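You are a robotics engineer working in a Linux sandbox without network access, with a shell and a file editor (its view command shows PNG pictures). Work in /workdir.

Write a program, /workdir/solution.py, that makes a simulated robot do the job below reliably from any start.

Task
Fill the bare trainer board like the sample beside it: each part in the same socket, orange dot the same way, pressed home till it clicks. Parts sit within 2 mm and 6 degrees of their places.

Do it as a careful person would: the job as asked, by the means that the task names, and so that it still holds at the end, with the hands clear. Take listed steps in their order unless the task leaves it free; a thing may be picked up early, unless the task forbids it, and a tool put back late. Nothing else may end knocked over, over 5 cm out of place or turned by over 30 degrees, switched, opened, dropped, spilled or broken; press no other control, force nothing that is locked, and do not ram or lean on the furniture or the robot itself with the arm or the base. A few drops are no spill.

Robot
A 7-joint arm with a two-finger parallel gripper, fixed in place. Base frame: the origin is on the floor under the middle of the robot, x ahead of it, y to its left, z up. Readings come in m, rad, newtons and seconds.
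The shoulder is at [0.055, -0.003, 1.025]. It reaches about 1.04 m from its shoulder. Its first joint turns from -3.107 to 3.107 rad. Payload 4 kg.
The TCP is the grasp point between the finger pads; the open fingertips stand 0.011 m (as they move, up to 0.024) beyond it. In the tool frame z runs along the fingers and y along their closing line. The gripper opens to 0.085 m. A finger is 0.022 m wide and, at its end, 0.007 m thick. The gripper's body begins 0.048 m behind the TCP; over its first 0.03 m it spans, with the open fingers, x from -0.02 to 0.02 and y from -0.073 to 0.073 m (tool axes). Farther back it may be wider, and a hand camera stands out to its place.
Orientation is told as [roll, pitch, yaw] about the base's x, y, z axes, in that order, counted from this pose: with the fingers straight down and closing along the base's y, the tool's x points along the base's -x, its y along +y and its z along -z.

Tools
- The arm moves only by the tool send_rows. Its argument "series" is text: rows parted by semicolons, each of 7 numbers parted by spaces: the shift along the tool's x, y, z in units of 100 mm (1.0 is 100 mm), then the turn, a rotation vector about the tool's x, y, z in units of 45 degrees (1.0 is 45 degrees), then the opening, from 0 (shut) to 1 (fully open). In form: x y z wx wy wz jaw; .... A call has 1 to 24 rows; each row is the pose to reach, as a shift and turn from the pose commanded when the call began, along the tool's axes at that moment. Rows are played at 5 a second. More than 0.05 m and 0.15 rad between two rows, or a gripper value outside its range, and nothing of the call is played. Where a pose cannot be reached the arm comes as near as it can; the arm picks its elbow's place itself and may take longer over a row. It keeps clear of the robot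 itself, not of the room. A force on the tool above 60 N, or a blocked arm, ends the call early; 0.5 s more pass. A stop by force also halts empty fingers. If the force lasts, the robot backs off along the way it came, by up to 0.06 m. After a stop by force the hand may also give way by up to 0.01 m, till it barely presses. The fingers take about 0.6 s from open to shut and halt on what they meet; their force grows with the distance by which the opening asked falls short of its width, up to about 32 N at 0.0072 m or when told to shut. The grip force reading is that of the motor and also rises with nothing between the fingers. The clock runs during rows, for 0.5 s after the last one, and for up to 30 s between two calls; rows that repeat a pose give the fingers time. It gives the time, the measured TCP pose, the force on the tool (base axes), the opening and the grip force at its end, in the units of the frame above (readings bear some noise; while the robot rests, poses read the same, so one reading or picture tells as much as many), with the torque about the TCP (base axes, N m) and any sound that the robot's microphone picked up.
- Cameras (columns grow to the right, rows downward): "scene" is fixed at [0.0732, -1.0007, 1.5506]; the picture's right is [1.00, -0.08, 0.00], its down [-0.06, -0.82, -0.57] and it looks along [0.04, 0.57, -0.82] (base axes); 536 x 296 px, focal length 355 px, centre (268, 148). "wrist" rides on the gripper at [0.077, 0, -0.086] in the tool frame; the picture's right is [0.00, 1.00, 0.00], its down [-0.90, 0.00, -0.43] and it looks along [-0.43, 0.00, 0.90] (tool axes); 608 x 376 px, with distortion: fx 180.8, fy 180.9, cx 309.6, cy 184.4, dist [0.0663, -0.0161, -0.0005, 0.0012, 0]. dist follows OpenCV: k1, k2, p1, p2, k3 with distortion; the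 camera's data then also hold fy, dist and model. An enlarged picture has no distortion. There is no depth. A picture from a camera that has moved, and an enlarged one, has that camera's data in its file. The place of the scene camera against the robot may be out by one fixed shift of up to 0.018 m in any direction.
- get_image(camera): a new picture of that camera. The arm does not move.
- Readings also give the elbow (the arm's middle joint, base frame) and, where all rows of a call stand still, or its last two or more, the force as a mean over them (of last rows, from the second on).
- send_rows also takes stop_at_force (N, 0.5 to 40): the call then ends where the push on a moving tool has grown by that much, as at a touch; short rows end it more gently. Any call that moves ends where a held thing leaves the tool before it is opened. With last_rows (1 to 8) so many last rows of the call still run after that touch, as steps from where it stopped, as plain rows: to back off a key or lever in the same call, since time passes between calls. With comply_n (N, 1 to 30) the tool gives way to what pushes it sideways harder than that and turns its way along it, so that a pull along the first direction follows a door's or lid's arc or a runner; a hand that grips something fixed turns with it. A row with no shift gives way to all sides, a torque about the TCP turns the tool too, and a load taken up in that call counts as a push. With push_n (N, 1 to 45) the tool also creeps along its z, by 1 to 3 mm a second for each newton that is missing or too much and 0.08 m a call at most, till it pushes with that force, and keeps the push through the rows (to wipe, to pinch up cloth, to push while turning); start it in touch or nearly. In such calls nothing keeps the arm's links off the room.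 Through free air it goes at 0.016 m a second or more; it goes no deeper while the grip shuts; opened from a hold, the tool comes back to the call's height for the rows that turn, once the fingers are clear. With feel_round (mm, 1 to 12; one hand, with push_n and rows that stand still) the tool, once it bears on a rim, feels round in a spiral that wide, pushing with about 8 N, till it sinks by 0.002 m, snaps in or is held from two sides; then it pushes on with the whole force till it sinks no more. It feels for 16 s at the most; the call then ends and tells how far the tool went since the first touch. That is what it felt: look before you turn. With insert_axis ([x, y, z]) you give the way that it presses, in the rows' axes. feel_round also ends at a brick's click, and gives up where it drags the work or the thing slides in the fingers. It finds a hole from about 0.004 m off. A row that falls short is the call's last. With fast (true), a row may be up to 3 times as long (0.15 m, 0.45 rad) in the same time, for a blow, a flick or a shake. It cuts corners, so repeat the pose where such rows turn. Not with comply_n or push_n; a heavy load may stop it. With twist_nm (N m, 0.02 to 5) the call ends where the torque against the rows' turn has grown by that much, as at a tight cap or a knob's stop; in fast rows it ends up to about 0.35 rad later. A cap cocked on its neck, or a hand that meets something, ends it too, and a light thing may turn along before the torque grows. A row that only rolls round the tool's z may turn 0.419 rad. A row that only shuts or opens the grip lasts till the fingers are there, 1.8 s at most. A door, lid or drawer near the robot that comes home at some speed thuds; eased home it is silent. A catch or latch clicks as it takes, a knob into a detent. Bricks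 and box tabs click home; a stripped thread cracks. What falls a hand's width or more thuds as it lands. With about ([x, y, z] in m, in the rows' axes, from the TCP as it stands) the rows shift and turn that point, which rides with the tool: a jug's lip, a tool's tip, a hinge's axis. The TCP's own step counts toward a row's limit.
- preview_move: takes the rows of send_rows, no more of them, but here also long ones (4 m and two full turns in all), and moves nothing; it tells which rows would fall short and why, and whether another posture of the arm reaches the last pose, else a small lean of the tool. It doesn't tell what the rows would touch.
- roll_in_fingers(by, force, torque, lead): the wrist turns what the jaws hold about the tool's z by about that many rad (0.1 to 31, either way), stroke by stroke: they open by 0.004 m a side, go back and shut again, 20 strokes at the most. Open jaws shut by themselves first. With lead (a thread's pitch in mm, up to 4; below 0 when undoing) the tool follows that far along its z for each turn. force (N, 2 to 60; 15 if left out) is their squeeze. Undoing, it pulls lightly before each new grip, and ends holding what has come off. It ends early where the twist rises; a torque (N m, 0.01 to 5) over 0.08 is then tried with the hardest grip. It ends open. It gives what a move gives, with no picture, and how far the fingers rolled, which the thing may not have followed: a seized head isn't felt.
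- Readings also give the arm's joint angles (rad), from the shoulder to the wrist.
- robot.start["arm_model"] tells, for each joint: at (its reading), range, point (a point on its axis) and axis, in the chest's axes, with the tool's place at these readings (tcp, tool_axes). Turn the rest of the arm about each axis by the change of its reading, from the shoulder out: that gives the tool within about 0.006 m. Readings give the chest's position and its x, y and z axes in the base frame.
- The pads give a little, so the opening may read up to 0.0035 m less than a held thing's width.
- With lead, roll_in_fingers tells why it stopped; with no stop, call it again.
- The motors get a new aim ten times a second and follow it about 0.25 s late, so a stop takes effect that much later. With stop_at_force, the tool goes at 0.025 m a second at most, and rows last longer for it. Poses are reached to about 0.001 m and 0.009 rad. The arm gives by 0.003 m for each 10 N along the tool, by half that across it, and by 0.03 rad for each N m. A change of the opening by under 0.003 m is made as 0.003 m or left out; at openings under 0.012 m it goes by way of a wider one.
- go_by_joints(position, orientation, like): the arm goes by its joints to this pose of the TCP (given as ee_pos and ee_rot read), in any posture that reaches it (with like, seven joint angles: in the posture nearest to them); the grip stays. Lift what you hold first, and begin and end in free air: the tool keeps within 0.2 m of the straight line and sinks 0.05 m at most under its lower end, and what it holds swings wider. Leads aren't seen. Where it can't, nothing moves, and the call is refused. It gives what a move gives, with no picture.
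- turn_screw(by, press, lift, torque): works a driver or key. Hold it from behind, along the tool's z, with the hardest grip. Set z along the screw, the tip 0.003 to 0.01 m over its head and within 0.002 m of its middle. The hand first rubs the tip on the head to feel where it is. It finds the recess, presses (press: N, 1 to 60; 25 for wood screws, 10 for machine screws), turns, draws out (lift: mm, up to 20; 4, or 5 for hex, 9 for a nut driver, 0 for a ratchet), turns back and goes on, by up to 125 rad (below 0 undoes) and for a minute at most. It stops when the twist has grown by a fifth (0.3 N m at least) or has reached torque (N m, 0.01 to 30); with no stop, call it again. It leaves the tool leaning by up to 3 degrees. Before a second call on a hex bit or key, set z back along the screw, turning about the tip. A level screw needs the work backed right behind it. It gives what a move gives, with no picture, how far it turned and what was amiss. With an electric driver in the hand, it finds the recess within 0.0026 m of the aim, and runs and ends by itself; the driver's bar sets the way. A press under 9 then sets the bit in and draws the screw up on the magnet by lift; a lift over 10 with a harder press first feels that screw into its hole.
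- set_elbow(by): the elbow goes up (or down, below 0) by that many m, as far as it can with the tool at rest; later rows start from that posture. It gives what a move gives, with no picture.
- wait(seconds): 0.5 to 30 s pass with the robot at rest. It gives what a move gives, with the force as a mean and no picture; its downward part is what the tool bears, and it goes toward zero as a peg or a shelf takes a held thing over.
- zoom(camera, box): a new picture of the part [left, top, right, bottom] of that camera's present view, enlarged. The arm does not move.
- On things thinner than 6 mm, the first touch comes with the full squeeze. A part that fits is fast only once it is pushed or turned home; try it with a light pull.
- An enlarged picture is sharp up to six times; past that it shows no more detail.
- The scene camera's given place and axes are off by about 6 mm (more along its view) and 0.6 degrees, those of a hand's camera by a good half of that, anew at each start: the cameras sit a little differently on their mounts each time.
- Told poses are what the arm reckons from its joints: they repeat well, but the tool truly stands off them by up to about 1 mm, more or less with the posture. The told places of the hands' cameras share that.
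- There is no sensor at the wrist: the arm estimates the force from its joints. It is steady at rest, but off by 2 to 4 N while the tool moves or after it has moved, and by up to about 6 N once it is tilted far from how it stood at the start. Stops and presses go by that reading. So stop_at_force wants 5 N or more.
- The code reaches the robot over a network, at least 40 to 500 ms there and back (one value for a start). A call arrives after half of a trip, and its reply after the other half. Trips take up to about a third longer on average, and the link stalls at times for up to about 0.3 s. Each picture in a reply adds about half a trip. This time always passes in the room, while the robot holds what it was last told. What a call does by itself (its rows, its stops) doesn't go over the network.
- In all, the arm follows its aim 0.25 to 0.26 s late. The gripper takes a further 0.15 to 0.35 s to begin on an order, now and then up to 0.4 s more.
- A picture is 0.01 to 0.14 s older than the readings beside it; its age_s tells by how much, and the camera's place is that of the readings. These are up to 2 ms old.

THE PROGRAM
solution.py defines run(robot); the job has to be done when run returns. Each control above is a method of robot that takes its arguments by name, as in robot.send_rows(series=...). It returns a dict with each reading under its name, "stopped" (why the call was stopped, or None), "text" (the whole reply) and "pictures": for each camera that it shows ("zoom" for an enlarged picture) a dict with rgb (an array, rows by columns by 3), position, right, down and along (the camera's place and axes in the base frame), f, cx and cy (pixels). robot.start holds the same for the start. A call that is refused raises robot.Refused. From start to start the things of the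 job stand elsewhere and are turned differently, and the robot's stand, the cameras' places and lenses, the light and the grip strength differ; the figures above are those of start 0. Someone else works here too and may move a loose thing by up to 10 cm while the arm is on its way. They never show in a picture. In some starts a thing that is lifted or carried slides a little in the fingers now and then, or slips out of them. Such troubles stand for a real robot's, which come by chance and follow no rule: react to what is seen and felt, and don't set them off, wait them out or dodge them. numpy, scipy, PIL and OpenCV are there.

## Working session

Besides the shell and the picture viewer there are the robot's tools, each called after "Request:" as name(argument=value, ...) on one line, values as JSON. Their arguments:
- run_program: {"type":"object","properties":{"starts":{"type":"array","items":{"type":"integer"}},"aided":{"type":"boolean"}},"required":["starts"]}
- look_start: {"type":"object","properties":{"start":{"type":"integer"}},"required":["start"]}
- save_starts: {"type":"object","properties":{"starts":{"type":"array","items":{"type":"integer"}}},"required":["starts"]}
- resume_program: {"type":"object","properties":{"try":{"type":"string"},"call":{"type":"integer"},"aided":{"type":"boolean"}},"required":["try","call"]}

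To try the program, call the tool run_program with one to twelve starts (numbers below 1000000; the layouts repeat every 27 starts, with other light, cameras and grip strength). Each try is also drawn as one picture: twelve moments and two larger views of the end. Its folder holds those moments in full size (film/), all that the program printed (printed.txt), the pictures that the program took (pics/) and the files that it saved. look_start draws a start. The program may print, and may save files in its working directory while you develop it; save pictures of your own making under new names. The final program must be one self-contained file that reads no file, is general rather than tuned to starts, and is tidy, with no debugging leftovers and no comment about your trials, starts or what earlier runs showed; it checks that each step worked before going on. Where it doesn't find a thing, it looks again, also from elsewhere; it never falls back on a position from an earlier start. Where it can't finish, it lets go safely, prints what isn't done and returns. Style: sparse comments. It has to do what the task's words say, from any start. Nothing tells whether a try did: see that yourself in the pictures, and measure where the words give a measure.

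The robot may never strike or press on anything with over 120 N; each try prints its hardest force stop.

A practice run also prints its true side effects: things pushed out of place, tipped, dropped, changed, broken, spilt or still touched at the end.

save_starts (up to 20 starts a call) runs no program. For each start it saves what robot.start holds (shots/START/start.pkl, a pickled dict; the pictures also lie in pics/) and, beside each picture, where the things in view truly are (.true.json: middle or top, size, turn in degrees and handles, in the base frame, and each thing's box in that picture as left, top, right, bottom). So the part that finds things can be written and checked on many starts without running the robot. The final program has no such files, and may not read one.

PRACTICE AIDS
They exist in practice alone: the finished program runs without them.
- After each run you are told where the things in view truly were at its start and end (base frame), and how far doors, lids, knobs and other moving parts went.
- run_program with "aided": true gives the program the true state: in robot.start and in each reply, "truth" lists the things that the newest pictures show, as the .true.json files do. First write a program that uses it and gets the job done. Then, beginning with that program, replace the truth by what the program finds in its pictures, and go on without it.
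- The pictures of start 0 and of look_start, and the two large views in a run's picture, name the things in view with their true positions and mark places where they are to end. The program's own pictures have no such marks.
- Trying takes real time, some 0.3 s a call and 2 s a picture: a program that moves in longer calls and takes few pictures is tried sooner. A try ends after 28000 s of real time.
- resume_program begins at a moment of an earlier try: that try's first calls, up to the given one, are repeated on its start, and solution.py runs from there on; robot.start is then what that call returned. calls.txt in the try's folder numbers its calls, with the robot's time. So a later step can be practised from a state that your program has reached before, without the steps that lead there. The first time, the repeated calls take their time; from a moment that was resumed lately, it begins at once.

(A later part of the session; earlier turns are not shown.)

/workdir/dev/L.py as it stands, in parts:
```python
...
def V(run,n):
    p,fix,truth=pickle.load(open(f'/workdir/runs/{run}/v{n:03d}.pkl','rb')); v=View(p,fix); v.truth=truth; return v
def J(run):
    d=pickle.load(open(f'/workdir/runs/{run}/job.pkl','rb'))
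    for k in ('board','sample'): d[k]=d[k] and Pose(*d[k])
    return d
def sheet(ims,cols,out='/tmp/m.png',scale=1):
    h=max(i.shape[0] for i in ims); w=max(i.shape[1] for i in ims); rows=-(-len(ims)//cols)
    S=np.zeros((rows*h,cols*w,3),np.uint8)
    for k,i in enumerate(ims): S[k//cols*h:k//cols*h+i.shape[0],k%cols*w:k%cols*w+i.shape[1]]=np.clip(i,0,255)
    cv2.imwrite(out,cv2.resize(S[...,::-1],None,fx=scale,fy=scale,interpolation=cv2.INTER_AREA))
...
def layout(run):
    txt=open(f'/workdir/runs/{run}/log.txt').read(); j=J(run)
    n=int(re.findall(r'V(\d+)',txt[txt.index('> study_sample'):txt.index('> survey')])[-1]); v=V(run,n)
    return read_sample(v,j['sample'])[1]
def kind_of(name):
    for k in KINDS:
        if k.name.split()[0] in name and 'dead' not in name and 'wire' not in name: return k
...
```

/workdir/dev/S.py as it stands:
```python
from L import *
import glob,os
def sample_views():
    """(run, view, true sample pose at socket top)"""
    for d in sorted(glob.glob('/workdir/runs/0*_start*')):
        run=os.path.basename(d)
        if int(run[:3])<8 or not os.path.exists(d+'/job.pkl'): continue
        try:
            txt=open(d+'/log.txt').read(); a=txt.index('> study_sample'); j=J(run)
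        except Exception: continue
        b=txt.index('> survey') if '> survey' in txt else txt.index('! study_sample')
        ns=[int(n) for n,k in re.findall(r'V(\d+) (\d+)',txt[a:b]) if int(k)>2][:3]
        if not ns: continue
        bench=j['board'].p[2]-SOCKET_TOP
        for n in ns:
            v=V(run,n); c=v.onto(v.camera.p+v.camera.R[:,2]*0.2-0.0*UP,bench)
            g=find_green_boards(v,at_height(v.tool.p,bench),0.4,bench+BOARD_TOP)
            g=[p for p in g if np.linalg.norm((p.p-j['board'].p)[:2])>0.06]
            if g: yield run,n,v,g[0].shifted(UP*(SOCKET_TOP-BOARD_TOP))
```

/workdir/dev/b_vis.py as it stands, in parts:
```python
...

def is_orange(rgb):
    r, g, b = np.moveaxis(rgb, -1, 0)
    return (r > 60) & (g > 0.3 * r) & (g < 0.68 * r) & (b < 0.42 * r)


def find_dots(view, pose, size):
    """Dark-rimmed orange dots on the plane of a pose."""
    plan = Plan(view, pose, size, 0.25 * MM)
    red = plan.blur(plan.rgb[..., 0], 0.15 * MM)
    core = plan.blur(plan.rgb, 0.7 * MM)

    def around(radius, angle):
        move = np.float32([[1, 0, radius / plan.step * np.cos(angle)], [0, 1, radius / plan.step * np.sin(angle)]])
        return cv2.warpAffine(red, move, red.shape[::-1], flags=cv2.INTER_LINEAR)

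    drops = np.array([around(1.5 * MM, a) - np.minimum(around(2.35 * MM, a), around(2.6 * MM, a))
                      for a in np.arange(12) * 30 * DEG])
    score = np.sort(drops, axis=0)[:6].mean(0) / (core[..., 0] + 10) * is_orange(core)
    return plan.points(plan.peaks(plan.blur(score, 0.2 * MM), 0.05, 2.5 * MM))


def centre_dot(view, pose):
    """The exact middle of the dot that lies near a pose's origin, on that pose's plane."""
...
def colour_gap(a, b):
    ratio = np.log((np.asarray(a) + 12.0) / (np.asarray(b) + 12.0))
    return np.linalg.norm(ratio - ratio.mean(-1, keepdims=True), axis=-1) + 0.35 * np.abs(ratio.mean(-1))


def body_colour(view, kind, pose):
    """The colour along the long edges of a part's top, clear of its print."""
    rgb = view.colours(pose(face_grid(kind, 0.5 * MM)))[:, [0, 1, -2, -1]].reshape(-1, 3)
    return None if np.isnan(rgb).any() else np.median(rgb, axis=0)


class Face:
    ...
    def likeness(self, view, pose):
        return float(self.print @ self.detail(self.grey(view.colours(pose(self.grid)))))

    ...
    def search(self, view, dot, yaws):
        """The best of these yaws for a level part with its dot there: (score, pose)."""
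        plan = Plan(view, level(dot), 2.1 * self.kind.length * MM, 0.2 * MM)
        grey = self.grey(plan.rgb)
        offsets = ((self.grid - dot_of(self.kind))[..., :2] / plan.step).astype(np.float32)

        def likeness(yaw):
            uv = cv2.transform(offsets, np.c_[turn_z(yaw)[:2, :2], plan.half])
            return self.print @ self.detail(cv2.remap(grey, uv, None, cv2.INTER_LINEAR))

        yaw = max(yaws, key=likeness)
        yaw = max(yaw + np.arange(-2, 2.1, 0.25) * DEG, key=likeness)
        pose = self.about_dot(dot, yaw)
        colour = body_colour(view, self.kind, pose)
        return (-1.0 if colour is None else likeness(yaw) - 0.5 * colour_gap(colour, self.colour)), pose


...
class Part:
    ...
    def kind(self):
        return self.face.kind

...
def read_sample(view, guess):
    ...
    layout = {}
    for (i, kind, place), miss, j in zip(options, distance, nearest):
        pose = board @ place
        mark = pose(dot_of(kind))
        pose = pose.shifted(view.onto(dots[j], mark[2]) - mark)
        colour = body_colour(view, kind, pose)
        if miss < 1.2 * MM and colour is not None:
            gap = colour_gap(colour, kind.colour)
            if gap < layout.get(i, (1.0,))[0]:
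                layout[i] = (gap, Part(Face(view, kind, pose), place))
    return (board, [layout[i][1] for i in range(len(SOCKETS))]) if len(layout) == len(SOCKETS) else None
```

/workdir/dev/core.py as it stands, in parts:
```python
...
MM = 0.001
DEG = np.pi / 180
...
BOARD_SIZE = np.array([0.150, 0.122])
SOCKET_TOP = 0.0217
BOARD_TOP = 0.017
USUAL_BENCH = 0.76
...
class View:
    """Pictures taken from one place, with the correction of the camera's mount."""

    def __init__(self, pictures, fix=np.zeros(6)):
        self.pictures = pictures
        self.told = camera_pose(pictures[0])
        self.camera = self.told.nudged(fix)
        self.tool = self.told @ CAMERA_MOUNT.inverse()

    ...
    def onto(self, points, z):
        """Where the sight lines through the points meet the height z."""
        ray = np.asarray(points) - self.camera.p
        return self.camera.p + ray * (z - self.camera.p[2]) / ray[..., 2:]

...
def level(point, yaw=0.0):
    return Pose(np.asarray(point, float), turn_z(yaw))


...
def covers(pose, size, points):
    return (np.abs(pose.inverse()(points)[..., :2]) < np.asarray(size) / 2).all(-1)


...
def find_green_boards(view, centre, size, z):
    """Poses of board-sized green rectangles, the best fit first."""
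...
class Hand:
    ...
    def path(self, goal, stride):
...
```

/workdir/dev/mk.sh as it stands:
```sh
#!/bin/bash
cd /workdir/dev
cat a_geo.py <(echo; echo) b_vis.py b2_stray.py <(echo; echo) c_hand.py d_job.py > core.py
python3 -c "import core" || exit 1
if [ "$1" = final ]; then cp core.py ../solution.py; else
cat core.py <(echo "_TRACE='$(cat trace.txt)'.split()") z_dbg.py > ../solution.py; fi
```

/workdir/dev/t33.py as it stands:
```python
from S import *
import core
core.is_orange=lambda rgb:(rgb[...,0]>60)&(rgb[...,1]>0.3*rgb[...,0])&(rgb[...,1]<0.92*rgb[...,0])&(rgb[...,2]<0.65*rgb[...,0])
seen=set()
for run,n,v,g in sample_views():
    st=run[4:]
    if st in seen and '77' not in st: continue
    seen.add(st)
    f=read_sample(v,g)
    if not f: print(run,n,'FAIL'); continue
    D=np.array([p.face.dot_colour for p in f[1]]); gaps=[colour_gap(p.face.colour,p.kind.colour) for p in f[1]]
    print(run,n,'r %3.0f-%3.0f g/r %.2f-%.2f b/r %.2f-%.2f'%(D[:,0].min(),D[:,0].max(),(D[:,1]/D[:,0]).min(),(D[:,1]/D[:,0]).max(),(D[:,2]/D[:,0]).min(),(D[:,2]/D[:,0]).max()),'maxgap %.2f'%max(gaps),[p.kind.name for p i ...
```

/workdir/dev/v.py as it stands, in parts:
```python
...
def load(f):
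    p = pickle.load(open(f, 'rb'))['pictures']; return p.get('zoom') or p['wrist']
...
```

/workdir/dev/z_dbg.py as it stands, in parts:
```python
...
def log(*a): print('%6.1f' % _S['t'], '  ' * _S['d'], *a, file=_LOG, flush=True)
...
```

```bash
cd /workdir/dev; cat > t35.py <<'E'
from L import *
import glob,os,sys
rows=[]
for d in glob.glob('/workdir/shots/*'):
    n=int(os.path.basename(d)); s=pickle.load(open(d+'/start.pkl','rb'))
    w=s['pictures']['wrist']['rgb'].astype(np.float32)
    hsv=cv2.cvtColor(w.astype(np.uint8),cv2.COLOR_RGB2HSV)
    bench=(hsv[...,0]>=10)&(hsv[...,0]<=32)&(hsv[...,1]>150)&(hsv[...,2]>70); bench[:,300:]=0; bench[230:]=0
    B=np.median(w[bench],axis=0)
    grey=w.mean(-1); lg=np.log(grey+20)
    fine=np.abs(lg-cv2.GaussianBlur(lg,(0,0),0.8)); mid=np.abs(cv2.GaussianBlur(lg,(0,0),1.5)-cv2.GaussianBlur(lg,(0,0),3))
    sharp=np.percentile(fine,99)/np.percentile(mid,99)
    hp=grey-cv2.GaussianBlur(grey,(0,0),1.0); noise=np.median(np.abs(hp[345:372,280:335]))
    body=w[345:372,280:335].mean((0,1))
    # scene board detection
    sc=View([s['pictures']['scene']]); z=USUAL_BENCH+BOARD_TOP
    mid_=sc.onto(sc.camera.p+sc.camera.R[:,2],z); g=find_green_boards(sc,mid_,1.4,z)
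    rows.append((n,B,sharp,noise,body,len(g),w))
def show(name,key,k=7):
    r=sorted(rows,key=key); print(name,'low',[(x[0],round(float(key(x)),2)) for x in r[:k]]); print(name,'high',[(x[0],round(float(key(x)),2)) for x in r[::-1][:k]],'median %.2f'%key(r[len(r)//2])); return r
a=show('G',lambda r:r[1][1]); b=show('g/r',lambda r:r[1][1]/r[1][0]); c=show('b/g',lambda r:r[1][2]/r[1][1]); d=show('sharp',lambda r:r[2]); e=show('noise',lambda r:r[3]); show('boards',lambda r:r[5],12)
ims=[]
for r in a[::-1][:5]+a[:5]+b[:2]+b[::-1][:3]+d[:3]+e[::-1][:2]:
    x=cv2.resize(r[6],(304,188),interpolation=cv2.INTER_AREA).astype(np.uint8); cv2.putText(x,str(r[0]),(3,16),0,0.6,(0,255,255),2); ims.append(x)
sheet(ims,5)
E
python3 t35.py
```

```text
G low [(284, 77.0), (207, 78.0), (137, 79.0), (239, 84.0), (12, 85.0), (155, 86.0), (219, 87.0)]
G high [(77, 170.0), (276, 152.0), (224, 145.0), (237, 145.0), (205, 143.0), (306, 142.0), (11, 139.0)] median 108.00
g/r low [(73, 0.6), (245, 0.6), (259, 0.61), (137, 0.61), (304, 0.61), (270, 0.62), (263, 0.62)]
g/r high [(220, 0.73), (122, 0.72), (166, 0.72), (178, 0.71), (208, 0.71), (116, 0.71), (257, 0.7)] median 0.66
b/g low [(284, 0.3), (180, 0.32), (265, 0.32), (109, 0.33), (309, 0.33), (259, 0.33), (219, 0.33)]
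b/g high [(305, 0.43), (166, 0.43), (202, 0.43), (271, 0.43), (276, 0.42), (224, 0.42), (113, 0.42)] median 0.38
sharp low [(166, 0.4), (303, 0.41), (235, 0.41), (162, 0.41), (256, 0.42), (305, 0.42), (212, 0.42)]
sharp high [(144, 1.38), (246, 1.33), (249, 1.27), (138, 1.27), (253, 1.25), (135, 1.25), (148, 1.19)] median 0.72
noise low [(156, 0.28), (158, 0.28), (261, 0.29), (302, 0.29), (2, 0.29), (12, 0.29), (189, 0.3)]
noise high [(234, 1.18), (137, 1.17), (199, 1.17), (113, 1.14), (246, 1.13), (7, 1.13), (280, 1.12)] median 0.52
boards low [(239, 1.0), (278, 1.0), (204, 1.0), (249, 1.0), (291, 1.0), (235, 1.0), (173, 1.0), (178, 1.0), (111, 1.0), (279, 1.0), (146, 1.0), (12, 1.0)]
boards high [(250, 3.0), (171, 3.0), (163, 3.0), (283, 3.0), (277, 3.0), (153, 2.0), (191, 2.0), (247, 2.0), (312, 2.0), (1, 2.0), (260, 2.0), (224, 2.0)] median 2.00
```

View /tmp/m.png

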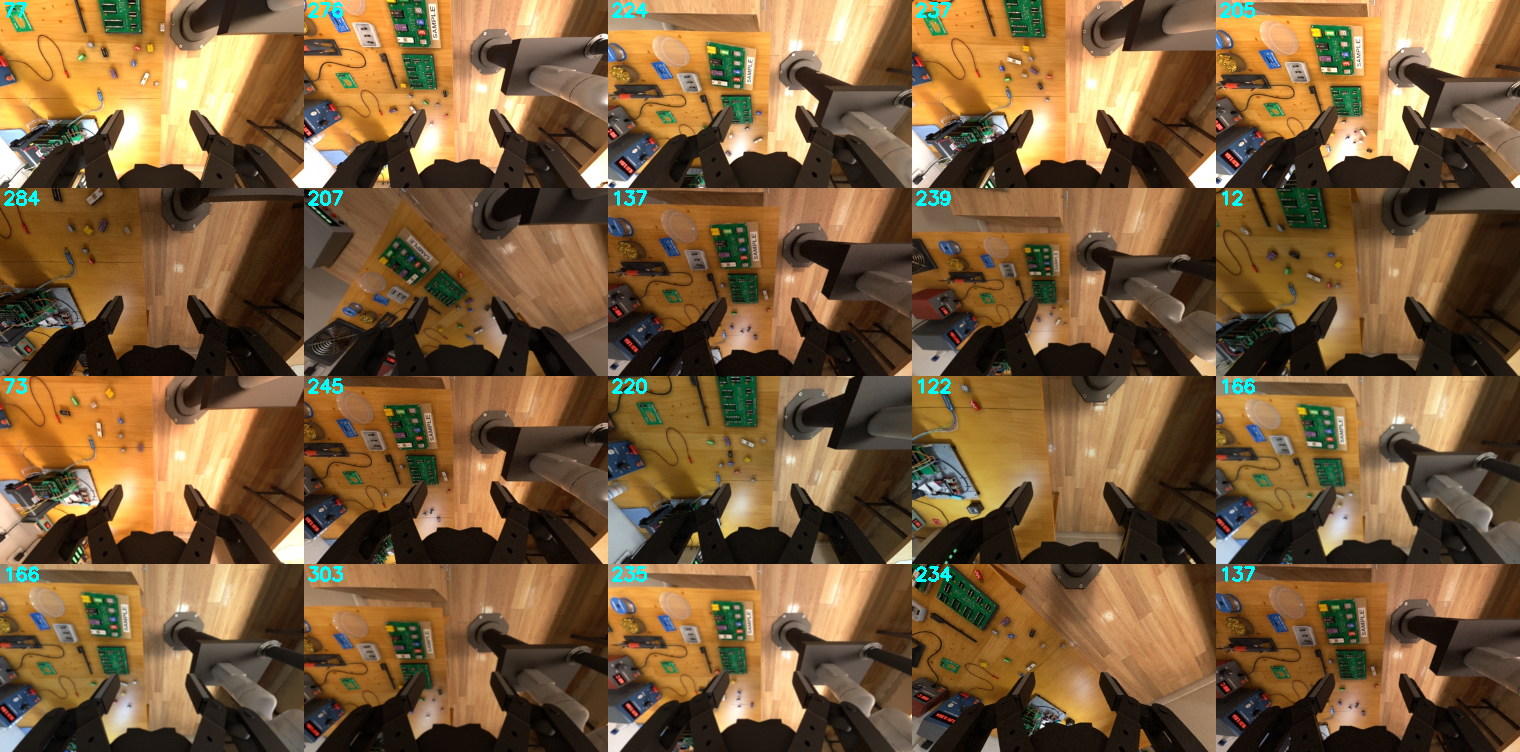

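```bash
cd /workdir/dev; python3 - <<'E'
s=open('b_vis.py').read()
old=s[s.index('def is_orange'):s.index('def find_dots')]
new='''def is_orange(rgb):
    """Orange, or the pale yellow that bright light makes of it."""
    r, g, b = np.moveaxis(rgb, -1, 0)
    return (r > 50) & (g > 0.3 * r) & (g < 0.95 * r) & (b < 0.6 * r)


'''
s=s.replace(old,new)
s=s.replace('''            if gap < layout.get(i, (1.0,))[0]:''','''            if gap < layout.get(i, (np.inf,))[0]:''')
open('b_vis.py','w').write(s)
E
./mk.sh; cat > t36.py <<'E'
from L import *
import sys,glob,os
from multiprocessing import Pool
def one(run):
    out=[]
    try:
        txt=open(f'/workdir/runs/{run}/log.txt').read().splitlines()
        lay=layout(run); j=J(run)
    except Exception as e: print(run,'skip'); return out
    bench=j['board'].p[2]-SOCKET_TOP
    faces=list({p.kind:p.face for p in lay}.values())
    mode=None
    for l in txt:
        if '> survey' in l: mode='survey'
        elif '> locate' in l: mode='locate'
        elif '< locate' in l or '> pick' in l or '> hunt' in l or '! locate' in l: mode=None
        m=re.search(r' V(\d+) ',l)
        if m and mode and 'tool' in l:
            n=int(m.group(1)); v=V(run,n)
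            if not v.truth or v.camera.p[2]-bench>0.33: continue
            c=v.onto(v.camera.p+v.camera.R[:,2],bench+0.0125)
            boards=[j['board'],j['sample']]
            seated=np.array([b(p.dot) for b in boards for p in lay])
            T=[t for t in v.truth if kind_of(t['name'])]
            for dot in find_dots(v,level(c),0.42 if mode=='survey' else 0.2):
                if any(covers(b,BOARD_SIZE,dot) for b in boards): continue
                if np.linalg.norm(v.onto(seated,dot[2])-dot,axis=1).min()<4*MM: continue
                cd=centre_dot(v,level(dot)) is not None
                for f in faces:
                    s,pose=f.search(v,v.onto(dot,bench+f.kind.height*MM),np.arange(0,360,3)*DEG)
                    if s<=-1: continue
                    col=body_colour(v,f.kind,pose); lk=s+0.5*colour_gap(col,f.colour)
                    d=min([np.linalg.norm((np.array(t['centre'])-pose.p)[:2]) for t in T if kind_of(t['name'])==f.kind]+[9])
                    out.append(dict(run=run,n=n,mode=mode,dot=tuple(np.round(dot*1e3,1)),kind=f.kind.name,lk=float(lk),col=col,fc=f.colour,kc=f.kind.colour,d=d*1e3,cd=cd))
    return out
if __name__=='__main__':
    runs=[os.path.basename(r) for pre in sys.argv[2:] for r in sorted(glob.glob(f'/workdir/runs/{pre}_*'))]
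    with Pool(2) as P: R=sum(P.map(one,runs),[])
    pickle.dump(R,open(sys.argv[1],'wb'))
E
cat > t37.py <<'E'
from L import *
import sys
R=sum([pickle.load(open(f,'rb')) for f in sys.argv[1:]],[])
for r in R: r['g']=float(colour_gap(r['col'],r['fc'])); r['gk']=float(colour_gap(r['col'],r['kc']))
tp=[r for r in R if r['d']<3 and r['cd']]; fp=[r for r in R if r['d']>=3]
print(len(tp),len(fp))
for name,f in dict(lk=lambda r:r['lk'],old=lambda r:r['lk']-0.5*r['g'],mn=lambda r:r['lk']-0.5*min(r['g'],r['gk']),cap=lambda r:r['lk']-0.5*min(r['g'],0.4),both=lambda r:r['lk']-0.5*min(r['g'],r['gk'],0.5),low=lambda r:r['lk']-0.25*min(r['g'],r['gk'])).items():
    print(name.ljust(5),'TP',np.sort([f(r) for r in tp])[:8],'FP round',np.sort([f(r) for r in fp if r['cd']])[::-1][:6],'FP other',np.sort([f(r) for r in fp if not r['cd']])[::-1][:5])
for r in sorted(fp,key=lambda r:-r['lk'])[:8]: print(r['run'],r['n'],r['mode'],r['kind'],r['cd'],'lk %.2f g %.2f gk %.2f d %.0f'%(r['lk'],r['g'],r['gk'],r['d']))
for r in sorted(tp,key=lambda r:r['lk'])[:6]: print('TP',r['run'],r['n'],r['mode'],r['kind'],r['cd'],'lk %.2f g %.2f gk %.2f d %.0f'%(r['lk'],r['g'],r['gk'],r['d']))
E
OMP_NUM_THREADS=1 timeout 570 python3 t36.py /tmp/R1.pkl 017 021 022; python3 t37.py /tmp/R1.pkl
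```

```text
Traceback (most recent call last):
  File "/workdir/dev/t37.py", line 3, in <module>
    R=sum([pickle.load(open(f,'rb')) for f in sys.argv[1:]],[])
                       ~~~~^^^^^^^^
FileNotFoundError: [Errno 2] No such file or directory: '/tmp/R1.pkl'
```

```bash
cd /workdir/dev; (OMP_NUM_THREADS=1 nohup python3 t36.py /tmp/R1.pkl 017 021 022 > /tmp/t36.log 2>&1 &) ; cat > t38.py <<'E'
from L import *
import core,time
new=core.is_orange
old=lambda rgb:(rgb[...,0]>60)&(rgb[...,1]>0.3*rgb[...,0])&(rgb[...,1]<0.68*rgb[...,0])&(rgb[...,2]<0.42*rgb[...,0])
for run in ('022_start45','022_start68','022_start73','021_start50'):
    j=J(run); bench=j['board'].p[2]-SOCKET_TOP
    for n in (9,10,11):
        v=V(run,n); c=v.onto(v.camera.p+v.camera.R[:,2],bench+0.0125); o=[]
        for f in (old,new):
            core.is_orange=f; t=time.time()
            D=[d for d in find_dots(v,level(c),0.42) if not any(covers(b,BOARD_SIZE,d) for b in (j['board'],j['sample']))]
            o+=[len(D),round(time.time()-t,1)]
        print(run,n,o)
E
python3 t38.py
```

```text
022_start45 9 [2, 4.1, 7, 2.5]
022_start45 10 [3, 4.0, 14, 2.2]
022_start45 11 [6, 2.7, 20, 3.9]
022_start68 9 [4, 4.8, 11, 4.5]
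022_start68 10 [6, 3.1, 25, 2.5]
022_start68 11 [4, 5.1, 5, 2.8]
022_start73 9 [10, 4.1, 42, 3.5]
022_start73 10 [25, 4.3, 28, 2.8]
022_start73 11 [5, 2.9, 5, 2.6]
021_start50 9 [5, 4.5, 12, 4.0]
021_start50 10 [7, 4.2, 24, 3.2]
021_start50 11 [4, 4.2, 6, 4.5]
```

```bash
cd /workdir/dev; pkill -f t36.py; python3 - <<'E'
s=open('b_vis.py').read()
old=s[s.index('def is_orange'):s.index('def find_dots')]
new='''def is_orange(rgb):
    """Orange, or the pale yellow that it turns into where the red is overexposed."""
    r, g, b = np.moveaxis(rgb, -1, 0)
    limit = np.where(r > 235, 0.95, 0.7) * r
    return (r > 50) & (g > 0.3 * r) & (g < limit) & (b < 0.65 * limit)


'''
s=s.replace(old,new)
open('b_vis.py','w').write(s)
E
./mk.sh; python3 t38.py; (OMP_NUM_THREADS=1 nohup python3 t36.py /tmp/R1.pkl 021 022 > /tmp/t36.log 2>&1 &); sleep 480; ls /tmp/R1.pkl; cat /tmp/t36.log
```

```text
022_start45 9 [2, 2.1, 5, 1.9]
022_start45 10 [3, 1.9, 3, 2.1]
022_start45 11 [6, 1.7, 7, 2.1]
022_start68 9 [4, 1.7, 5, 1.7]
022_start68 10 [6, 1.9, 8, 1.8]
022_start68 11 [4, 1.9, 4, 2.0]
022_start73 9 [10, 2.0, 15, 1.8]
022_start73 10 [25, 1.7, 26, 2.0]
022_start73 11 [5, 1.9, 6, 1.7]
021_start50 9 [5, 1.9, 5, 1.8]
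021_start50 10 [7, 1.7, 8, 1.9]
021_start50 11 [4, 2.0, 5, 2.1]
/tmp/R1.pkl
022_start77 skip
```

```bash
cd /workdir/dev; python3 t37.py /tmp/R1.pkl; timeout 500 python3 t33.py | awk '{print $1,$2,$3,$9,$10,$11}' | grep -vE "True" 
```

```text
546 5383
lk    TP [0.52 0.54 0.55 0.59 0.62 0.63 0.64 0.65] FP round [0.96 0.53 0.48 0.46 0.46 0.46] FP other [0.46 0.4  0.38 0.37 0.37]
old   TP [0.48 0.5  0.52 0.56 0.57 0.58 0.58 0.58] FP round [0.91 0.26 0.25 0.22 0.22 0.22] FP other [0.35 0.29 0.27 0.24 0.24]
mn    TP [0.48 0.5  0.52 0.56 0.57 0.58 0.58 0.59] FP round [0.91 0.26 0.25 0.22 0.22 0.22] FP other [0.35 0.35 0.3  0.3  0.28]
cap   TP [0.48 0.5  0.52 0.56 0.58 0.58 0.58 0.6 ] FP round [0.91 0.33 0.28 0.26 0.26 0.26] FP other [0.35 0.29 0.27 0.26 0.24]
both  TP [0.48 0.5  0.52 0.56 0.58 0.58 0.6  0.61] FP round [0.91 0.28 0.26 0.25 0.23 0.22] FP other [0.35 0.35 0.3  0.3  0.28]
low   TP [0.5  0.52 0.54 0.57 0.6  0.6  0.62 0.63] FP round [0.93 0.37 0.32 0.32 0.3  0.29] FP other [0.37 0.36 0.33 0.33 0.32]
021_start48 12 survey black chip True lk 0.96 g 0.11 gk 0.19 d 3
021_start43 41 locate purple chip True lk 0.53 g 0.63 gk 0.75 d 269
021_start41 9 survey purple chip True lk 0.48 g 0.64 gk 0.66 d 77
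021_start43 8 survey purple chip True lk 0.46 g 0.65 gk 0.76 d 270
022_start74 24 locate black chip False lk 0.46 g 0.86 gk 0.74 d 234
022_start69 10 survey purple chip True lk 0.46 g 0.68 gk 0.76 d 95
022_start70 9 survey purple chip True lk 0.46 g 0.69 gk 0.69 d 267
021_start44 12 survey purple chip True lk 0.45 g 0.69 gk 0.70 d 116
TP 021_start48 11 survey purple chip True lk 0.52 g 0.09 gk 0.28 d 2
TP 021_start49 10 survey purple chip True lk 0.54 g 0.07 gk 0.24 d 1
TP 021_start48 10 survey purple chip True lk 0.55 g 0.07 gk 0.28 d 1
TP 021_start49 11 survey purple chip True lk 0.59 g 0.07 gk 0.27 d 1
TP 022_start75 10 survey purple chip True lk 0.62 g 0.08 gk 0.18 d 1
TP 021_start44 30 locate purple chip True lk 0.63 g 0.11 gk 0.17 d 1
```

```bash
cd /workdir/dev; python3 - <<'E'
s=open('b_vis.py').read()
old='''        return (-1.0 if colour is None else likeness(yaw) - 0.5 * colour_gap(colour, self.colour)), pose
'''
new='''        if colour is None:
            return -1.0, pose
        # Glare washes colours out, on the sample too, so they count only so far.
        gap = min(colour_gap(colour, self.colour), colour_gap(colour, self.kind.colour), 0.5)
        return likeness(yaw) - 0.5 * gap, pose
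'''
assert old in s
s=s.replace(old,new)
open('b_vis.py','w').write(s)
E
./mk.sh
```

```text
(no output)
```

Request:
run_program(starts=[77,276,224,237,284,207,166,303,137,220], aided=true)

```text
start 77: the program ran to its end; ended at 430 s after 324 calls; force stops 0; side effects: none; picture: runs/032_start77/film.png
truly, at the start (base frame, m): white ceramic chip middle [0.318, -0.424, 0.766], turned -118.0 degrees; purple boot chip middle [0.298, -0.548, 0.766], turned 104.0 degrees; black carrier chip middle [0.222, -0.564, 0.766], turned 97.0 degrees; battery module middle [0.206, -0.399, 0.767], turned 96.0 degrees; lamp bar middle [0.24, -0.648, 0.767], turned 36.0 degrees; clock oscillator middle [0.147, -0.359, 0.767], turned 92.0 degrees; switch block middle [0.207, -0.445, 0.767], turned 161.0 degrees; tape relay middle [0.257, -0.463, 0.767], turned 96.0 degrees; digit display middle [0.2, -0.604, 0.767], turned -172.0 degrees; digit display middle [0.34, -0.375, 0.767], turned -100.0 degrees; bare trainer board middle [0.09, -0.485, 0.771], turned 180.0 degrees; debug probe middle [0.396, -0.628, 0.764], turned 180.0 degrees; flux brush middle [0.09, -0.619, 0.766], turned 180.0 degrees; green debug wire middle [0.478, -0.69, 0.785]; cream debug wire middle [0.481, -0.686, 0.782]
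truly, at the end (base frame, m): white ceramic chip middle [0.142, -0.509, 0.784], turned 179.0 degrees; purple boot chip middle [0.107, -0.515, 0.784], turned 180.0 degrees; black carrier chip middle [0.072, -0.517, 0.784], turned 179.0 degrees; battery module middle [0.038, -0.525, 0.785], turned 180.0 degrees; lamp bar middle [0.038, -0.487, 0.785], turned -180.0 degrees; clock oscillator middle [0.146, -0.449, 0.785], turned 180.0 degrees; switch block middle [0.119, -0.449, 0.785], turned 180.0 degrees; tape relay middle [0.092, -0.449, 0.785], turned 180.0 degrees; digit display middle [0.036, -0.449, 0.785], turned 180.0 degrees; digit display middle [0.064, -0.449, 0.785], turned -180.0 degrees; bare trainer board middle [0.09, -0.485, 0.771], turned -180.0 degrees; flux brush middle [0.09, -0.619, 0.766], turned 180.0 degrees; finished sample board middle [-0.084, -0.473, 0.776], turned 179.0 degrees; dead logic chip middle [-0.02, -0.645, 0.768], turned 175.0 degrees; scrap tray middle [-0.04, -0.645, 0.77], turned 180.0 degrees; red power plug middle [0.305, -0.73, 0.764], turned 180.0 degrees
Done: all parts are in place and have clicked home.

start 276: the program ran to its end; ended at 399 s after 322 calls; force stops 0; side effects: none; picture: runs/032_start276/film.png
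truly, at the start (base frame, m): white ceramic chip middle [0.234, -0.608, 0.766], turned 112.0 degrees; purple boot chip middle [0.238, -0.712, 0.766], turned -156.0 degrees; black carrier chip middle [0.14, -0.439, 0.766], turned 97.0 degrees; battery module middle [0.096, -0.622, 0.767], turned -11.0 degrees; lamp bar middle [0.191, -0.539, 0.767], turned -55.0 degrees; clock oscillator middle [0.336, -0.53, 0.767], turned 42.0 degrees; switch block middle [0.277, -0.439, 0.767], turned 78.0 degrees; tape relay middle [0.291, -0.615, 0.767], turned -101.0 degrees; digit display middle [0.152, -0.605, 0.767], turned -38.0 degrees; digit display middle [0.205, -0.481, 0.767], turned 75.0 degrees; bare trainer board middle [0.04, -0.535, 0.771], turned 180.0 degrees; finished sample board middle [-0.132, -0.519, 0.776], turned 180.0 degrees; flux brush middle [0.04, -0.669, 0.766], turned 180.0 degrees
truly, at the end (base frame, m): white ceramic chip middle [0.092, -0.559, 0.784], turned 180.0 degrees; purple boot chip middle [0.057, -0.565, 0.784], turned 180.0 degrees; black carrier chip middle [0.022, -0.567, 0.784], turned 180.0 degrees; battery module middle [-0.012, -0.575, 0.785], turned 180.0 degrees; lamp bar middle [-0.012, -0.537, 0.785], turned 180.0 degrees; clock oscillator middle [0.096, -0.499, 0.785], turned 180.0 degrees; switch block middle [0.069, -0.499, 0.785], turned 180.0 degrees; tape relay middle [0.042, -0.499, 0.785], turned 180.0 degrees; digit display middle [0.014, -0.499, 0.785], turned 180.0 degrees; digit display middle [-0.014, -0.499, 0.785], turned 180.0 degrees; bare trainer board middle [0.04, -0.535, 0.771], turned 180.0 degrees; finished sample board middle [-0.132, -0.519, 0.776], turned 180.0 degrees; flux brush middle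 [0.04, -0.669, 0.766], turned 180.0 degrees; scrap tray middle [-0.09, -0.695, 0.77], turned 180.0 degrees; glass dish middle [-0.19, -0.71, 0.772], turned 180.0 degrees; adapter board middle [-0.13, -0.78, 0.765], turned -172.0 degrees
Done: all parts are in place and have clicked home.

start 224: the program ran to its end; ended at 449 s after 328 calls; force stops 0; side effects: none; picture: runs/032_start224/film.png
truly, at the start (base frame, m): white ceramic chip middle [0.187, -0.453, 0.766], turned -144.0 degrees; purple boot chip middle [0.298, -0.627, 0.766], turned -61.0 degrees; black carrier chip middle [0.3, -0.51, 0.766], turned 138.0 degrees; battery module middle [0.094, -0.643, 0.767], turned -141.0 degrees; lamp bar middle [0.095, -0.704, 0.767], turned 140.0 degrees; clock oscillator middle [0.15, -0.59, 0.767], turned 83.0 degrees; switch block middle [0.154, -0.686, 0.767], turned 168.0 degrees; tape relay middle [0.006, -0.443, 0.767], turned -34.0 degrees; digit display middle [0.101, -0.504, 0.767], turned -152.0 degrees; digit display middle [0.136, -0.626, 0.767], turned 37.0 degrees; finished sample board middle [-0.191, -0.533, 0.776], turned 172.0 degrees; bare trainer board middle [-0.01, -0.535, 0.771], turned 180.0 degrees; dead logic chip middle [-0.16, -0.699, 0.768], turned -173.0 degrees; dead logic chip middle [-0.14, -0.697, 0.768], turned -179.0 degrees; scrap tray middle [-0.14, -0.695, 0.77], turned 180.0 degrees; dead logic chip middle [-0.12, -0.695, 0.768], turned 175.0 degrees
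truly, at the end (base frame, m): white ceramic chip middle [0.042, -0.559, 0.784], turned -180.0 degrees; purple boot chip middle [0.007, -0.565, 0.784], turned -180.0 degrees; black carrier chip middle [-0.028, -0.567, 0.784], turned -180.0 degrees; battery module middle [-0.062, -0.575, 0.785], turned -180.0 degrees; lamp bar middle [-0.062, -0.537, 0.785], turned -180.0 degrees; clock oscillator middle [0.046, -0.499, 0.785], turned -180.0 degrees; switch block middle [0.019, -0.499, 0.785], turned 180.0 degrees; tape relay middle [-0.008, -0.499, 0.785], turned -180.0 degrees; digit display middle [-0.064, -0.499, 0.785], turned 180.0 degrees; digit display middle [-0.036, -0.499, 0.785], turned -180.0 degrees; bare trainer board middle [-0.01, -0.535, 0.771], turned 180.0 degrees; flux brush middle [-0.01, -0.669, 0.766], turned 180.0 degrees; finished sample board middle [-0.191, -0.533, 0.776], turned 172.0 degrees; scrap tray middle [-0.14, -0.695, 0.77], turned 180.0 degrees; glass dish middle [-0.24, -0.71, 0.772], turned 180.0 degrees; adapter board middle [-0.18, -0.78, 0.765], turned -172.0 degrees
Done: all parts are in place and have clicked home.

start 237: the program ran to its end; ended at 532 s after 322 calls; force stops 0; side effects: none; picture: runs/032_start237/film.png
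truly, at the start (base frame, m): white ceramic chip middle [0.197, -0.611, 0.766], turned 163.0 degrees; purple boot chip middle [0.239, -0.538, 0.766], turned -38.0 degrees; black carrier chip middle [0.309, -0.521, 0.766], turned 109.0 degrees; battery module middle [0.151, -0.555, 0.767], turned 171.0 degrees; lamp bar middle [0.277, -0.661, 0.767], turned -169.0 degrees; clock oscillator middle [0.257, -0.584, 0.767], turned 174.0 degrees; switch block middle [0.262, -0.473, 0.767], turned -11.0 degrees; tape relay middle [0.23, -0.67, 0.767], turned -83.0 degrees; digit display middle [0.383, -0.495, 0.767], turned 150.0 degrees; digit display middle [0.188, -0.54, 0.767], turned -57.0 degrees; bare trainer board middle [0.04, -0.535, 0.771], turned 180.0 degrees; debug probe middle [0.346, -0.678, 0.764], turned 180.0 degrees
truly, at the end (base frame, m): white ceramic chip middle [0.092, -0.559, 0.784], turned 179.0 degrees; purple boot chip middle [0.057, -0.565, 0.784], turned 180.0 degrees; black carrier chip middle [0.022, -0.567, 0.784], turned 179.0 degrees; battery module middle [-0.012, -0.575, 0.785], turned 180.0 degrees; lamp bar middle [-0.012, -0.537, 0.785], turned 180.0 degrees; clock oscillator middle [0.096, -0.499, 0.785], turned 180.0 degrees; switch block middle [0.069, -0.499, 0.785], turned -180.0 degrees; tape relay middle [0.042, -0.499, 0.785], turned 180.0 degrees; digit display middle [0.014, -0.499, 0.785], turned 180.0 degrees; digit display middle [-0.014, -0.499, 0.785], turned 180.0 degrees; bare trainer board middle [0.04, -0.535, 0.771], turned 180.0 degrees; flux brush middle [0.04, -0.669, 0.766], turned 180.0 degrees; finished sample board middle [-0.147, -0.535, 0.776], turned -176.0 degrees; scrap tray middle [-0.09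, -0.695, 0.77], turned 180.0 degrees; glass dish middle [-0.19, -0.71, 0.772], turned 180.0 degrees; debug probe middle [0.346, -0.678, 0.764], turned 180.0 degrees
Done: all parts are in place and have clicked home.

start 284: the program ran to its end; ended at 504 s after 337 calls; force stops 0; side effects: none; picture: runs/032_start284/film.png
truly, at the start (base frame, m): white ceramic chip middle [0.171, -0.475, 0.766], turned 30.0 degrees; purple boot chip middle [0.242, -0.473, 0.766], turned 51.0 degrees; black carrier chip middle [0.167, -0.585, 0.766], turned 80.0 degrees; battery module middle [0.256, -0.523, 0.767], turned 39.0 degrees; lamp bar middle [0.145, -0.686, 0.767], turned 82.0 degrees; clock oscillator middle [0.255, -0.394, 0.767], turned -64.0 degrees; switch block middle [0.362, -0.548, 0.767], turned -68.0 degrees; tape relay middle [0.14, -0.387, 0.767], turned -28.0 degrees; digit display middle [0.251, -0.578, 0.767], turned 108.0 degrees; digit display middle [0.321, -0.557, 0.767], turned 165.0 degrees; debug probe middle [0.346, -0.628, 0.764], turned 180.0 degrees
truly, at the end (base frame, m): white ceramic chip middle [0.092, -0.509, 0.784], turned -180.0 degrees; purple boot chip middle [0.057, -0.515, 0.784], turned -180.0 degrees; black carrier chip middle [0.022, -0.517, 0.784], turned -180.0 degrees; battery module middle [-0.012, -0.525, 0.785], turned -180.0 degrees; lamp bar middle [-0.012, -0.487, 0.785], turned -180.0 degrees; clock oscillator middle [0.096, -0.449, 0.785], turned 180.0 degrees; switch block middle [0.069, -0.449, 0.785], turned -180.0 degrees; tape relay middle [0.042, -0.449, 0.785], turned -180.0 degrees; digit display middle [0.014, -0.449, 0.785], turned -180.0 degrees; digit display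 middle [-0.014, -0.449, 0.785], turned 180.0 degrees; bare trainer board middle [0.04, -0.485, 0.771], turned 180.0 degrees; finished sample board middle [-0.133, -0.465, 0.776], turned 174.0 degrees; flux brush middle [0.04, -0.619, 0.766], turned 180.0 degrees; dead logic chip middle [-0.07, -0.645, 0.768], turned 175.0 degrees; dead logic chip middle [-0.09, -0.647, 0.768], turned -179.0 degrees; scrap tray middle [-0.09, -0.645, 0.77], turned 180.0 degrees
Done: all parts are in place and have clicked home.

start 207: the program ran to its end; ended at 495 s after 331 calls; force stops 0; side effects: none; picture: runs/032_start207/film.png
truly, at the start (base frame, m): white ceramic chip middle [0.667, -0.257, 0.766], turned -140.0 degrees; purple boot chip middle [0.467, -0.318, 0.766], turned 35.0 degrees; black carrier chip middle [0.508, -0.226, 0.766], turned 60.0 degrees; battery module middle [0.654, -0.463, 0.767], turned -102.0 degrees; lamp bar middle [0.632, -0.357, 0.767], turned -30.0 degrees; clock oscillator middle [0.561, -0.189, 0.767], turned -135.0 degrees; switch block middle [0.335, -0.359, 0.767], turned 100.0 degrees; tape relay middle [0.52, -0.312, 0.767], turned 178.0 degrees; digit display middle [0.56, -0.1, 0.767], turned 85.0 degrees; digit display middle [0.506, -0.368, 0.767], turned 146.0 degrees; bare trainer board middle [0.407, -0.421, 0.771], turned -135.0 degrees; finished sample board middle [0.28, -0.547, 0.776], turned -139.0 degrees; flux brush middle [0.501, -0.515, 0.766], turned -135.0 degrees; dead logic chip middle [0.442, -0.612, 0.768], turned -140.0 degrees; dead logic chip middle [0.429, -0.627, 0.768], turned -134.0 degrees; scrap tray middle [0.428, -0.626, 0.77], turned -135.0 degrees
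truly, at the end (base frame, m): white ceramic chip middle [0.461, -0.401, 0.784], turned -135.0 degrees; purple boot chip middle [0.44, -0.43, 0.784], turned -135.0 degrees; black carrier chip middle [0.417, -0.456, 0.784], turned -135.0 degrees; battery module middle [0.398, -0.486, 0.785], turned -135.0 degrees; lamp bar middle [0.371, -0.459, 0.785], turned -135.0 degrees; clock oscillator middle [0.421, -0.356, 0.785], turned -135.0 degrees; switch block middle [0.402, -0.375, 0.785], turned -135.0 degrees; tape relay middle [0.383, -0.394, 0.785], turned -135.0 degrees; digit display middle [0.363, -0.414, 0.785], turned -135.0 degrees; digit display middle [0.343, -0.434, 0.785], turned -135.0 degrees; bare trainer board middle [0.407, -0.421, 0.771], turned -135.0 degrees; flux brush middle [0.501, -0.515, 0.766], turned -135.0 degrees; finished sample board middle [0.28, -0.547, 0.776], turned -139.0 degrees; dead logic chip middle [0.442, -0.612, 0.768], turned -140.0 degrees; dead logic chip middle [0.429, -0.627, 0.768], turned -134.0 degrees; scrap tray middle [0.428, -0.626, 0.77], turned -135.0 degrees
Done: all parts are in place and have clicked home.

start 166: the program ran to its end; ended at 531 s after 329 calls; force stops 0; side effects: none; picture: runs/032_start166/film.png
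truly, at the start (base frame, m): white ceramic chip middle [0.125, -0.517, 0.766], turned 157.0 degrees; purple boot chip middle [0.118, -0.601, 0.766], turned 103.0 degrees; black carrier chip middle [0.175, -0.597, 0.766], turned -95.0 degrees; battery module middle [0.198, -0.525, 0.767], turned 148.0 degrees; lamp bar middle [0.125, -0.667, 0.767], turned -13.0 degrees; clock oscillator middle [0.117, -0.452, 0.767], turned -30.0 degrees; switch block middle [0.262, -0.58, 0.767], turned -162.0 degrees; tape relay middle [0.218, -0.601, 0.767], turned -1.0 degrees; digit display middle [0.225, -0.647, 0.767], turned 41.0 degrees; digit display middle [0.308, -0.503, 0.767], turned -49.0 degrees; finished sample board middle [-0.199, -0.518, 0.776], turned 177.0 degrees; bare trainer board middle [-0.01, -0.535, 0.771], turned 180.0 degrees; flux brush middle [-0.01, -0.669, 0.766], turned 180.0 degrees
truly, at the end (base frame, m): white ceramic chip middle [0.042, -0.559, 0.784], turned 180.0 degrees; purple boot chip middle [0.007, -0.565, 0.784], turned 180.0 degrees; black carrier chip middle [-0.028, -0.567, 0.784], turned -180.0 degrees; battery module middle [-0.062, -0.575, 0.785], turned 180.0 degrees; lamp bar middle [-0.062, -0.537, 0.785], turned 180.0 degrees; clock oscillator middle [0.046, -0.499, 0.785], turned 180.0 degrees; switch block middle [0.019, -0.499, 0.785], turned 180.0 degrees; tape relay middle [-0.008, -0.499, 0.785], turned -180.0 degrees; digit display middle [-0.064, -0.499, 0.785], turned 180.0 degrees; digit display middle [-0.036, -0.499, 0.785], turned 180.0 degrees; bare trainer board middle [-0.01, -0.535, 0.771], turned 180.0 degrees; flux brush middle [-0.01, -0.669, 0.766], turned 180.0 degrees; finished sample board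 middle [-0.199, -0.518, 0.776], turned 177.0 degrees; scrap tray middle [-0.14, -0.695, 0.77], turned 180.0 degrees; glass dish middle [-0.24, -0.71, 0.772], turned 180.0 degrees; adapter board middle [-0.18, -0.78, 0.765], turned -172.0 degrees
Done: all parts are in place and have clicked home.

start 303: the program ran to its end; ended at 639 s after 447 calls; force stops 0; side effects: none; picture: runs/032_start303/film.png
truly, at the start (base frame, m): white ceramic chip middle [0.234, -0.608, 0.766], turned 112.0 degrees; purple boot chip middle [0.238, -0.712, 0.766], turned -156.0 degrees; black carrier chip middle [0.14, -0.439, 0.766], turned 97.0 degrees; battery module middle [0.096, -0.622, 0.767], turned -11.0 degrees; lamp bar middle [0.191, -0.539, 0.767], turned -55.0 degrees; clock oscillator middle [0.336, -0.53, 0.767], turned 42.0 degrees; switch block middle [0.277, -0.439, 0.767], turned 78.0 degrees; tape relay middle [0.291, -0.615, 0.767], turned -101.0 degrees; digit display middle [0.152, -0.605, 0.767], turned -38.0 degrees; digit display middle [0.205, -0.481, 0.767], turned 75.0 degrees; finished sample board middle [-0.132, -0.519, 0.776], turned 180.0 degrees; bare trainer board middle [0.04, -0.535, 0.771], turned 180.0 degrees; dead logic chip middle [-0.11, -0.699, 0.768], turned -173.0 degrees; dead logic chip middle [-0.09, -0.697, 0.768], turned -179.0 degrees; scrap tray middle [-0.09, -0.695, 0.77], turned 180.0 degrees
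truly, at the end (base frame, m): white ceramic chip middle [0.092, -0.559, 0.784], turned -180.0 degrees; purple boot chip middle [0.057, -0.565, 0.784], turned -180.0 degrees; black carrier chip middle [0.022, -0.567, 0.784], turned -180.0 degrees; battery module middle [-0.012, -0.575, 0.785], turned 180.0 degrees; lamp bar middle [-0.012, -0.537, 0.785], turned -180.0 degrees; clock oscillator middle [0.096, -0.499, 0.785], turned -179.0 degrees; switch block middle [0.069, -0.499, 0.785], turned -179.0 degrees; tape relay middle [0.042, -0.499, 0.785], turned -180.0 degrees; digit display middle [0.014, -0.499, 0.785], turned -180.0 degrees; digit display middle [-0.014, -0.499, 0.785], turned -179.0 degrees; bare trainer board middle [0.04, -0.535, 0.771], turned 180.0 degrees; finished sample board middle [-0.132, -0.519, 0.776], turned 180.0 degrees; flux brush middle [0.04, -0.669, 0.766], turned 180.0 degrees; scrap tray middle [-0.09, -0.695, 0.77], turned 180.0 degrees; glass dish middle [-0.19, -0.71, 0.772], turned 180.0 degrees; adapter board middle [-0.13, -0.78, 0.765], turned -172.0 degrees
Done: all parts are in place and have clicked home.

start 137: the program ran to its end; ended at 452 s after 348 calls; force stops 0; side effects: none; picture: runs/032_start137/film.png
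truly, at the start (base frame, m): white ceramic chip middle [0.118, -0.44, 0.766], turned -76.0 degrees; purple boot chip middle [0.422, -0.496, 0.766], turned -85.0 degrees; black carrier chip middle [0.354, -0.532, 0.766], turned -108.0 degrees; battery module middle [0.329, -0.693, 0.767], turned -8.0 degrees; lamp bar middle [0.231, -0.599, 0.767], turned 165.0 degrees; clock oscillator middle [0.223, -0.746, 0.767], turned -124.0 degrees; switch block middle [0.21, -0.425, 0.767], turned -99.0 degrees; tape relay middle [0.335, -0.625, 0.767], turned 98.0 degrees; digit display middle [0.069, -0.625, 0.767], turned -77.0 degrees; digit display middle [0.375, -0.573, 0.767], turned -77.0 degrees; finished sample board middle [-0.083, -0.542, 0.776], turned -177.0 degrees; bare trainer board middle [0.09, -0.535, 0.771], turned 180.0 degrees; flux brush middle [0.09, -0.669, 0.766], turned 180.0 degrees; dead logic chip middle [-0.02, -0.695, 0.768], turned 175.0 degrees; dead logic chip middle [-0.04, -0.697, 0.768], turned -179.0 degrees; scrap tray middle [-0.04, -0.695, 0.77], turned 180.0 degrees
truly, at the end (base frame, m): white ceramic chip middle [0.142, -0.559, 0.784], turned -180.0 degrees; purple boot chip middle [0.107, -0.565, 0.784], turned 180.0 degrees; black carrier chip middle [0.072, -0.567, 0.784], turned 180.0 degrees; battery module middle [0.038, -0.575, 0.785], turned 180.0 degrees; lamp bar middle [0.038, -0.537, 0.785], turned -180.0 degrees; clock oscillator middle [0.146, -0.499, 0.785], turned 180.0 degrees; switch block middle [0.119, -0.499, 0.785], turned 180.0 degrees; tape relay middle [0.092, -0.499, 0.785], turned -180.0 degrees; digit display middle [0.036, -0.499, 0.785], turned 180.0 degrees; digit display middle [0.064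, -0.499, 0.785], turned -180.0 degrees; bare trainer board middle [0.09, -0.535, 0.771], turned -180.0 degrees; flux brush middle [0.09, -0.669, 0.766], turned 180.0 degrees; finished sample board middle [-0.083, -0.542, 0.776], turned -177.0 degrees; scrap tray middle [-0.04, -0.695, 0.77], turned 180.0 degrees; adapter board middle [-0.08, -0.78, 0.765], turned -172.0 degrees; red power plug middle [0.305, -0.78, 0.764], turned 180.0 degrees
truly, parts that move: supply output key slides from 0 (shut) to 2 (open) mm: -0 at the start, -0 to -0 on the way, -0 at the end
Done: all parts are in place and have clicked home.

start 220: the program ran to its end; ended at 460 s after 330 calls; force stops 0; side effects: none; picture: runs/032_start220/film.png
truly, at the start (base frame, m): white ceramic chip middle [0.126, -0.517, 0.766], turned 157.0 degrees; purple boot chip middle [0.119, -0.6, 0.766], turned 103.0 degrees; black carrier chip middle [0.175, -0.597, 0.766], turned -95.0 degrees; battery module middle [0.199, -0.525, 0.767], turned 148.0 degrees; lamp bar middle [0.125, -0.667, 0.767], turned -13.0 degrees; clock oscillator middle [0.117, -0.452, 0.767], turned -30.0 degrees; switch block middle [0.262, -0.58, 0.767], turned -162.0 degrees; tape relay middle [0.218, -0.601, 0.767], turned -1.0 degrees; digit display middle [0.225, -0.647, 0.767], turned 41.0 degrees; digit display middle [0.308, -0.503, 0.767], turned -49.0 degrees; bare trainer board middle [-0.01, -0.535, 0.771], turned 180.0 degrees; flux brush middle [-0.01, -0.669, 0.766], turned -180.0 degrees; debug probe middle [0.296, -0.678, 0.764], turned 180.0 degrees; red power plug middle [0.205, -0.78, 0.764], turned -180.0 degrees
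truly, at the end (base frame, m): white ceramic chip middle [0.042, -0.559, 0.784], turned -180.0 degrees; purple boot chip middle [0.007, -0.565, 0.784], turned 180.0 degrees; black carrier chip middle [-0.028, -0.567, 0.784], turned -180.0 degrees; battery module middle [-0.062, -0.575, 0.785], turned -180.0 degrees; lamp bar middle [-0.062, -0.537, 0.785], turned -180.0 degrees; clock oscillator middle [0.046, -0.499, 0.785], turned -180.0 degrees; switch block middle [0.019, -0.499, 0.785], turned -180.0 degrees; tape relay middle [-0.008, -0.499, 0.785], turned 180.0 degrees; digit display middle [-0.064, -0.499, 0.785], turned 180.0 degrees; digit display middle [-0.036, -0.499, 0.785], turned 180.0 degrees; bare trainer board middle [-0.01, -0.535, 0.771], turned -180.0 degrees; flux brush middle [-0.01, -0.669, 0.766], turned -180.0 degrees; finished sample board middle [-0.199, -0.518, 0.776], turned 177.0 degrees; scrap tray middle [-0.14, -0.695, 0.77], turned 180.0 degrees; glass dish middle [-0.24, -0.71, 0.772], turned 180.0 degrees; adapter board middle [-0.18, -0.78, 0.765], turned -172.0 degrees
Done: all parts are in place and have clicked home.
```

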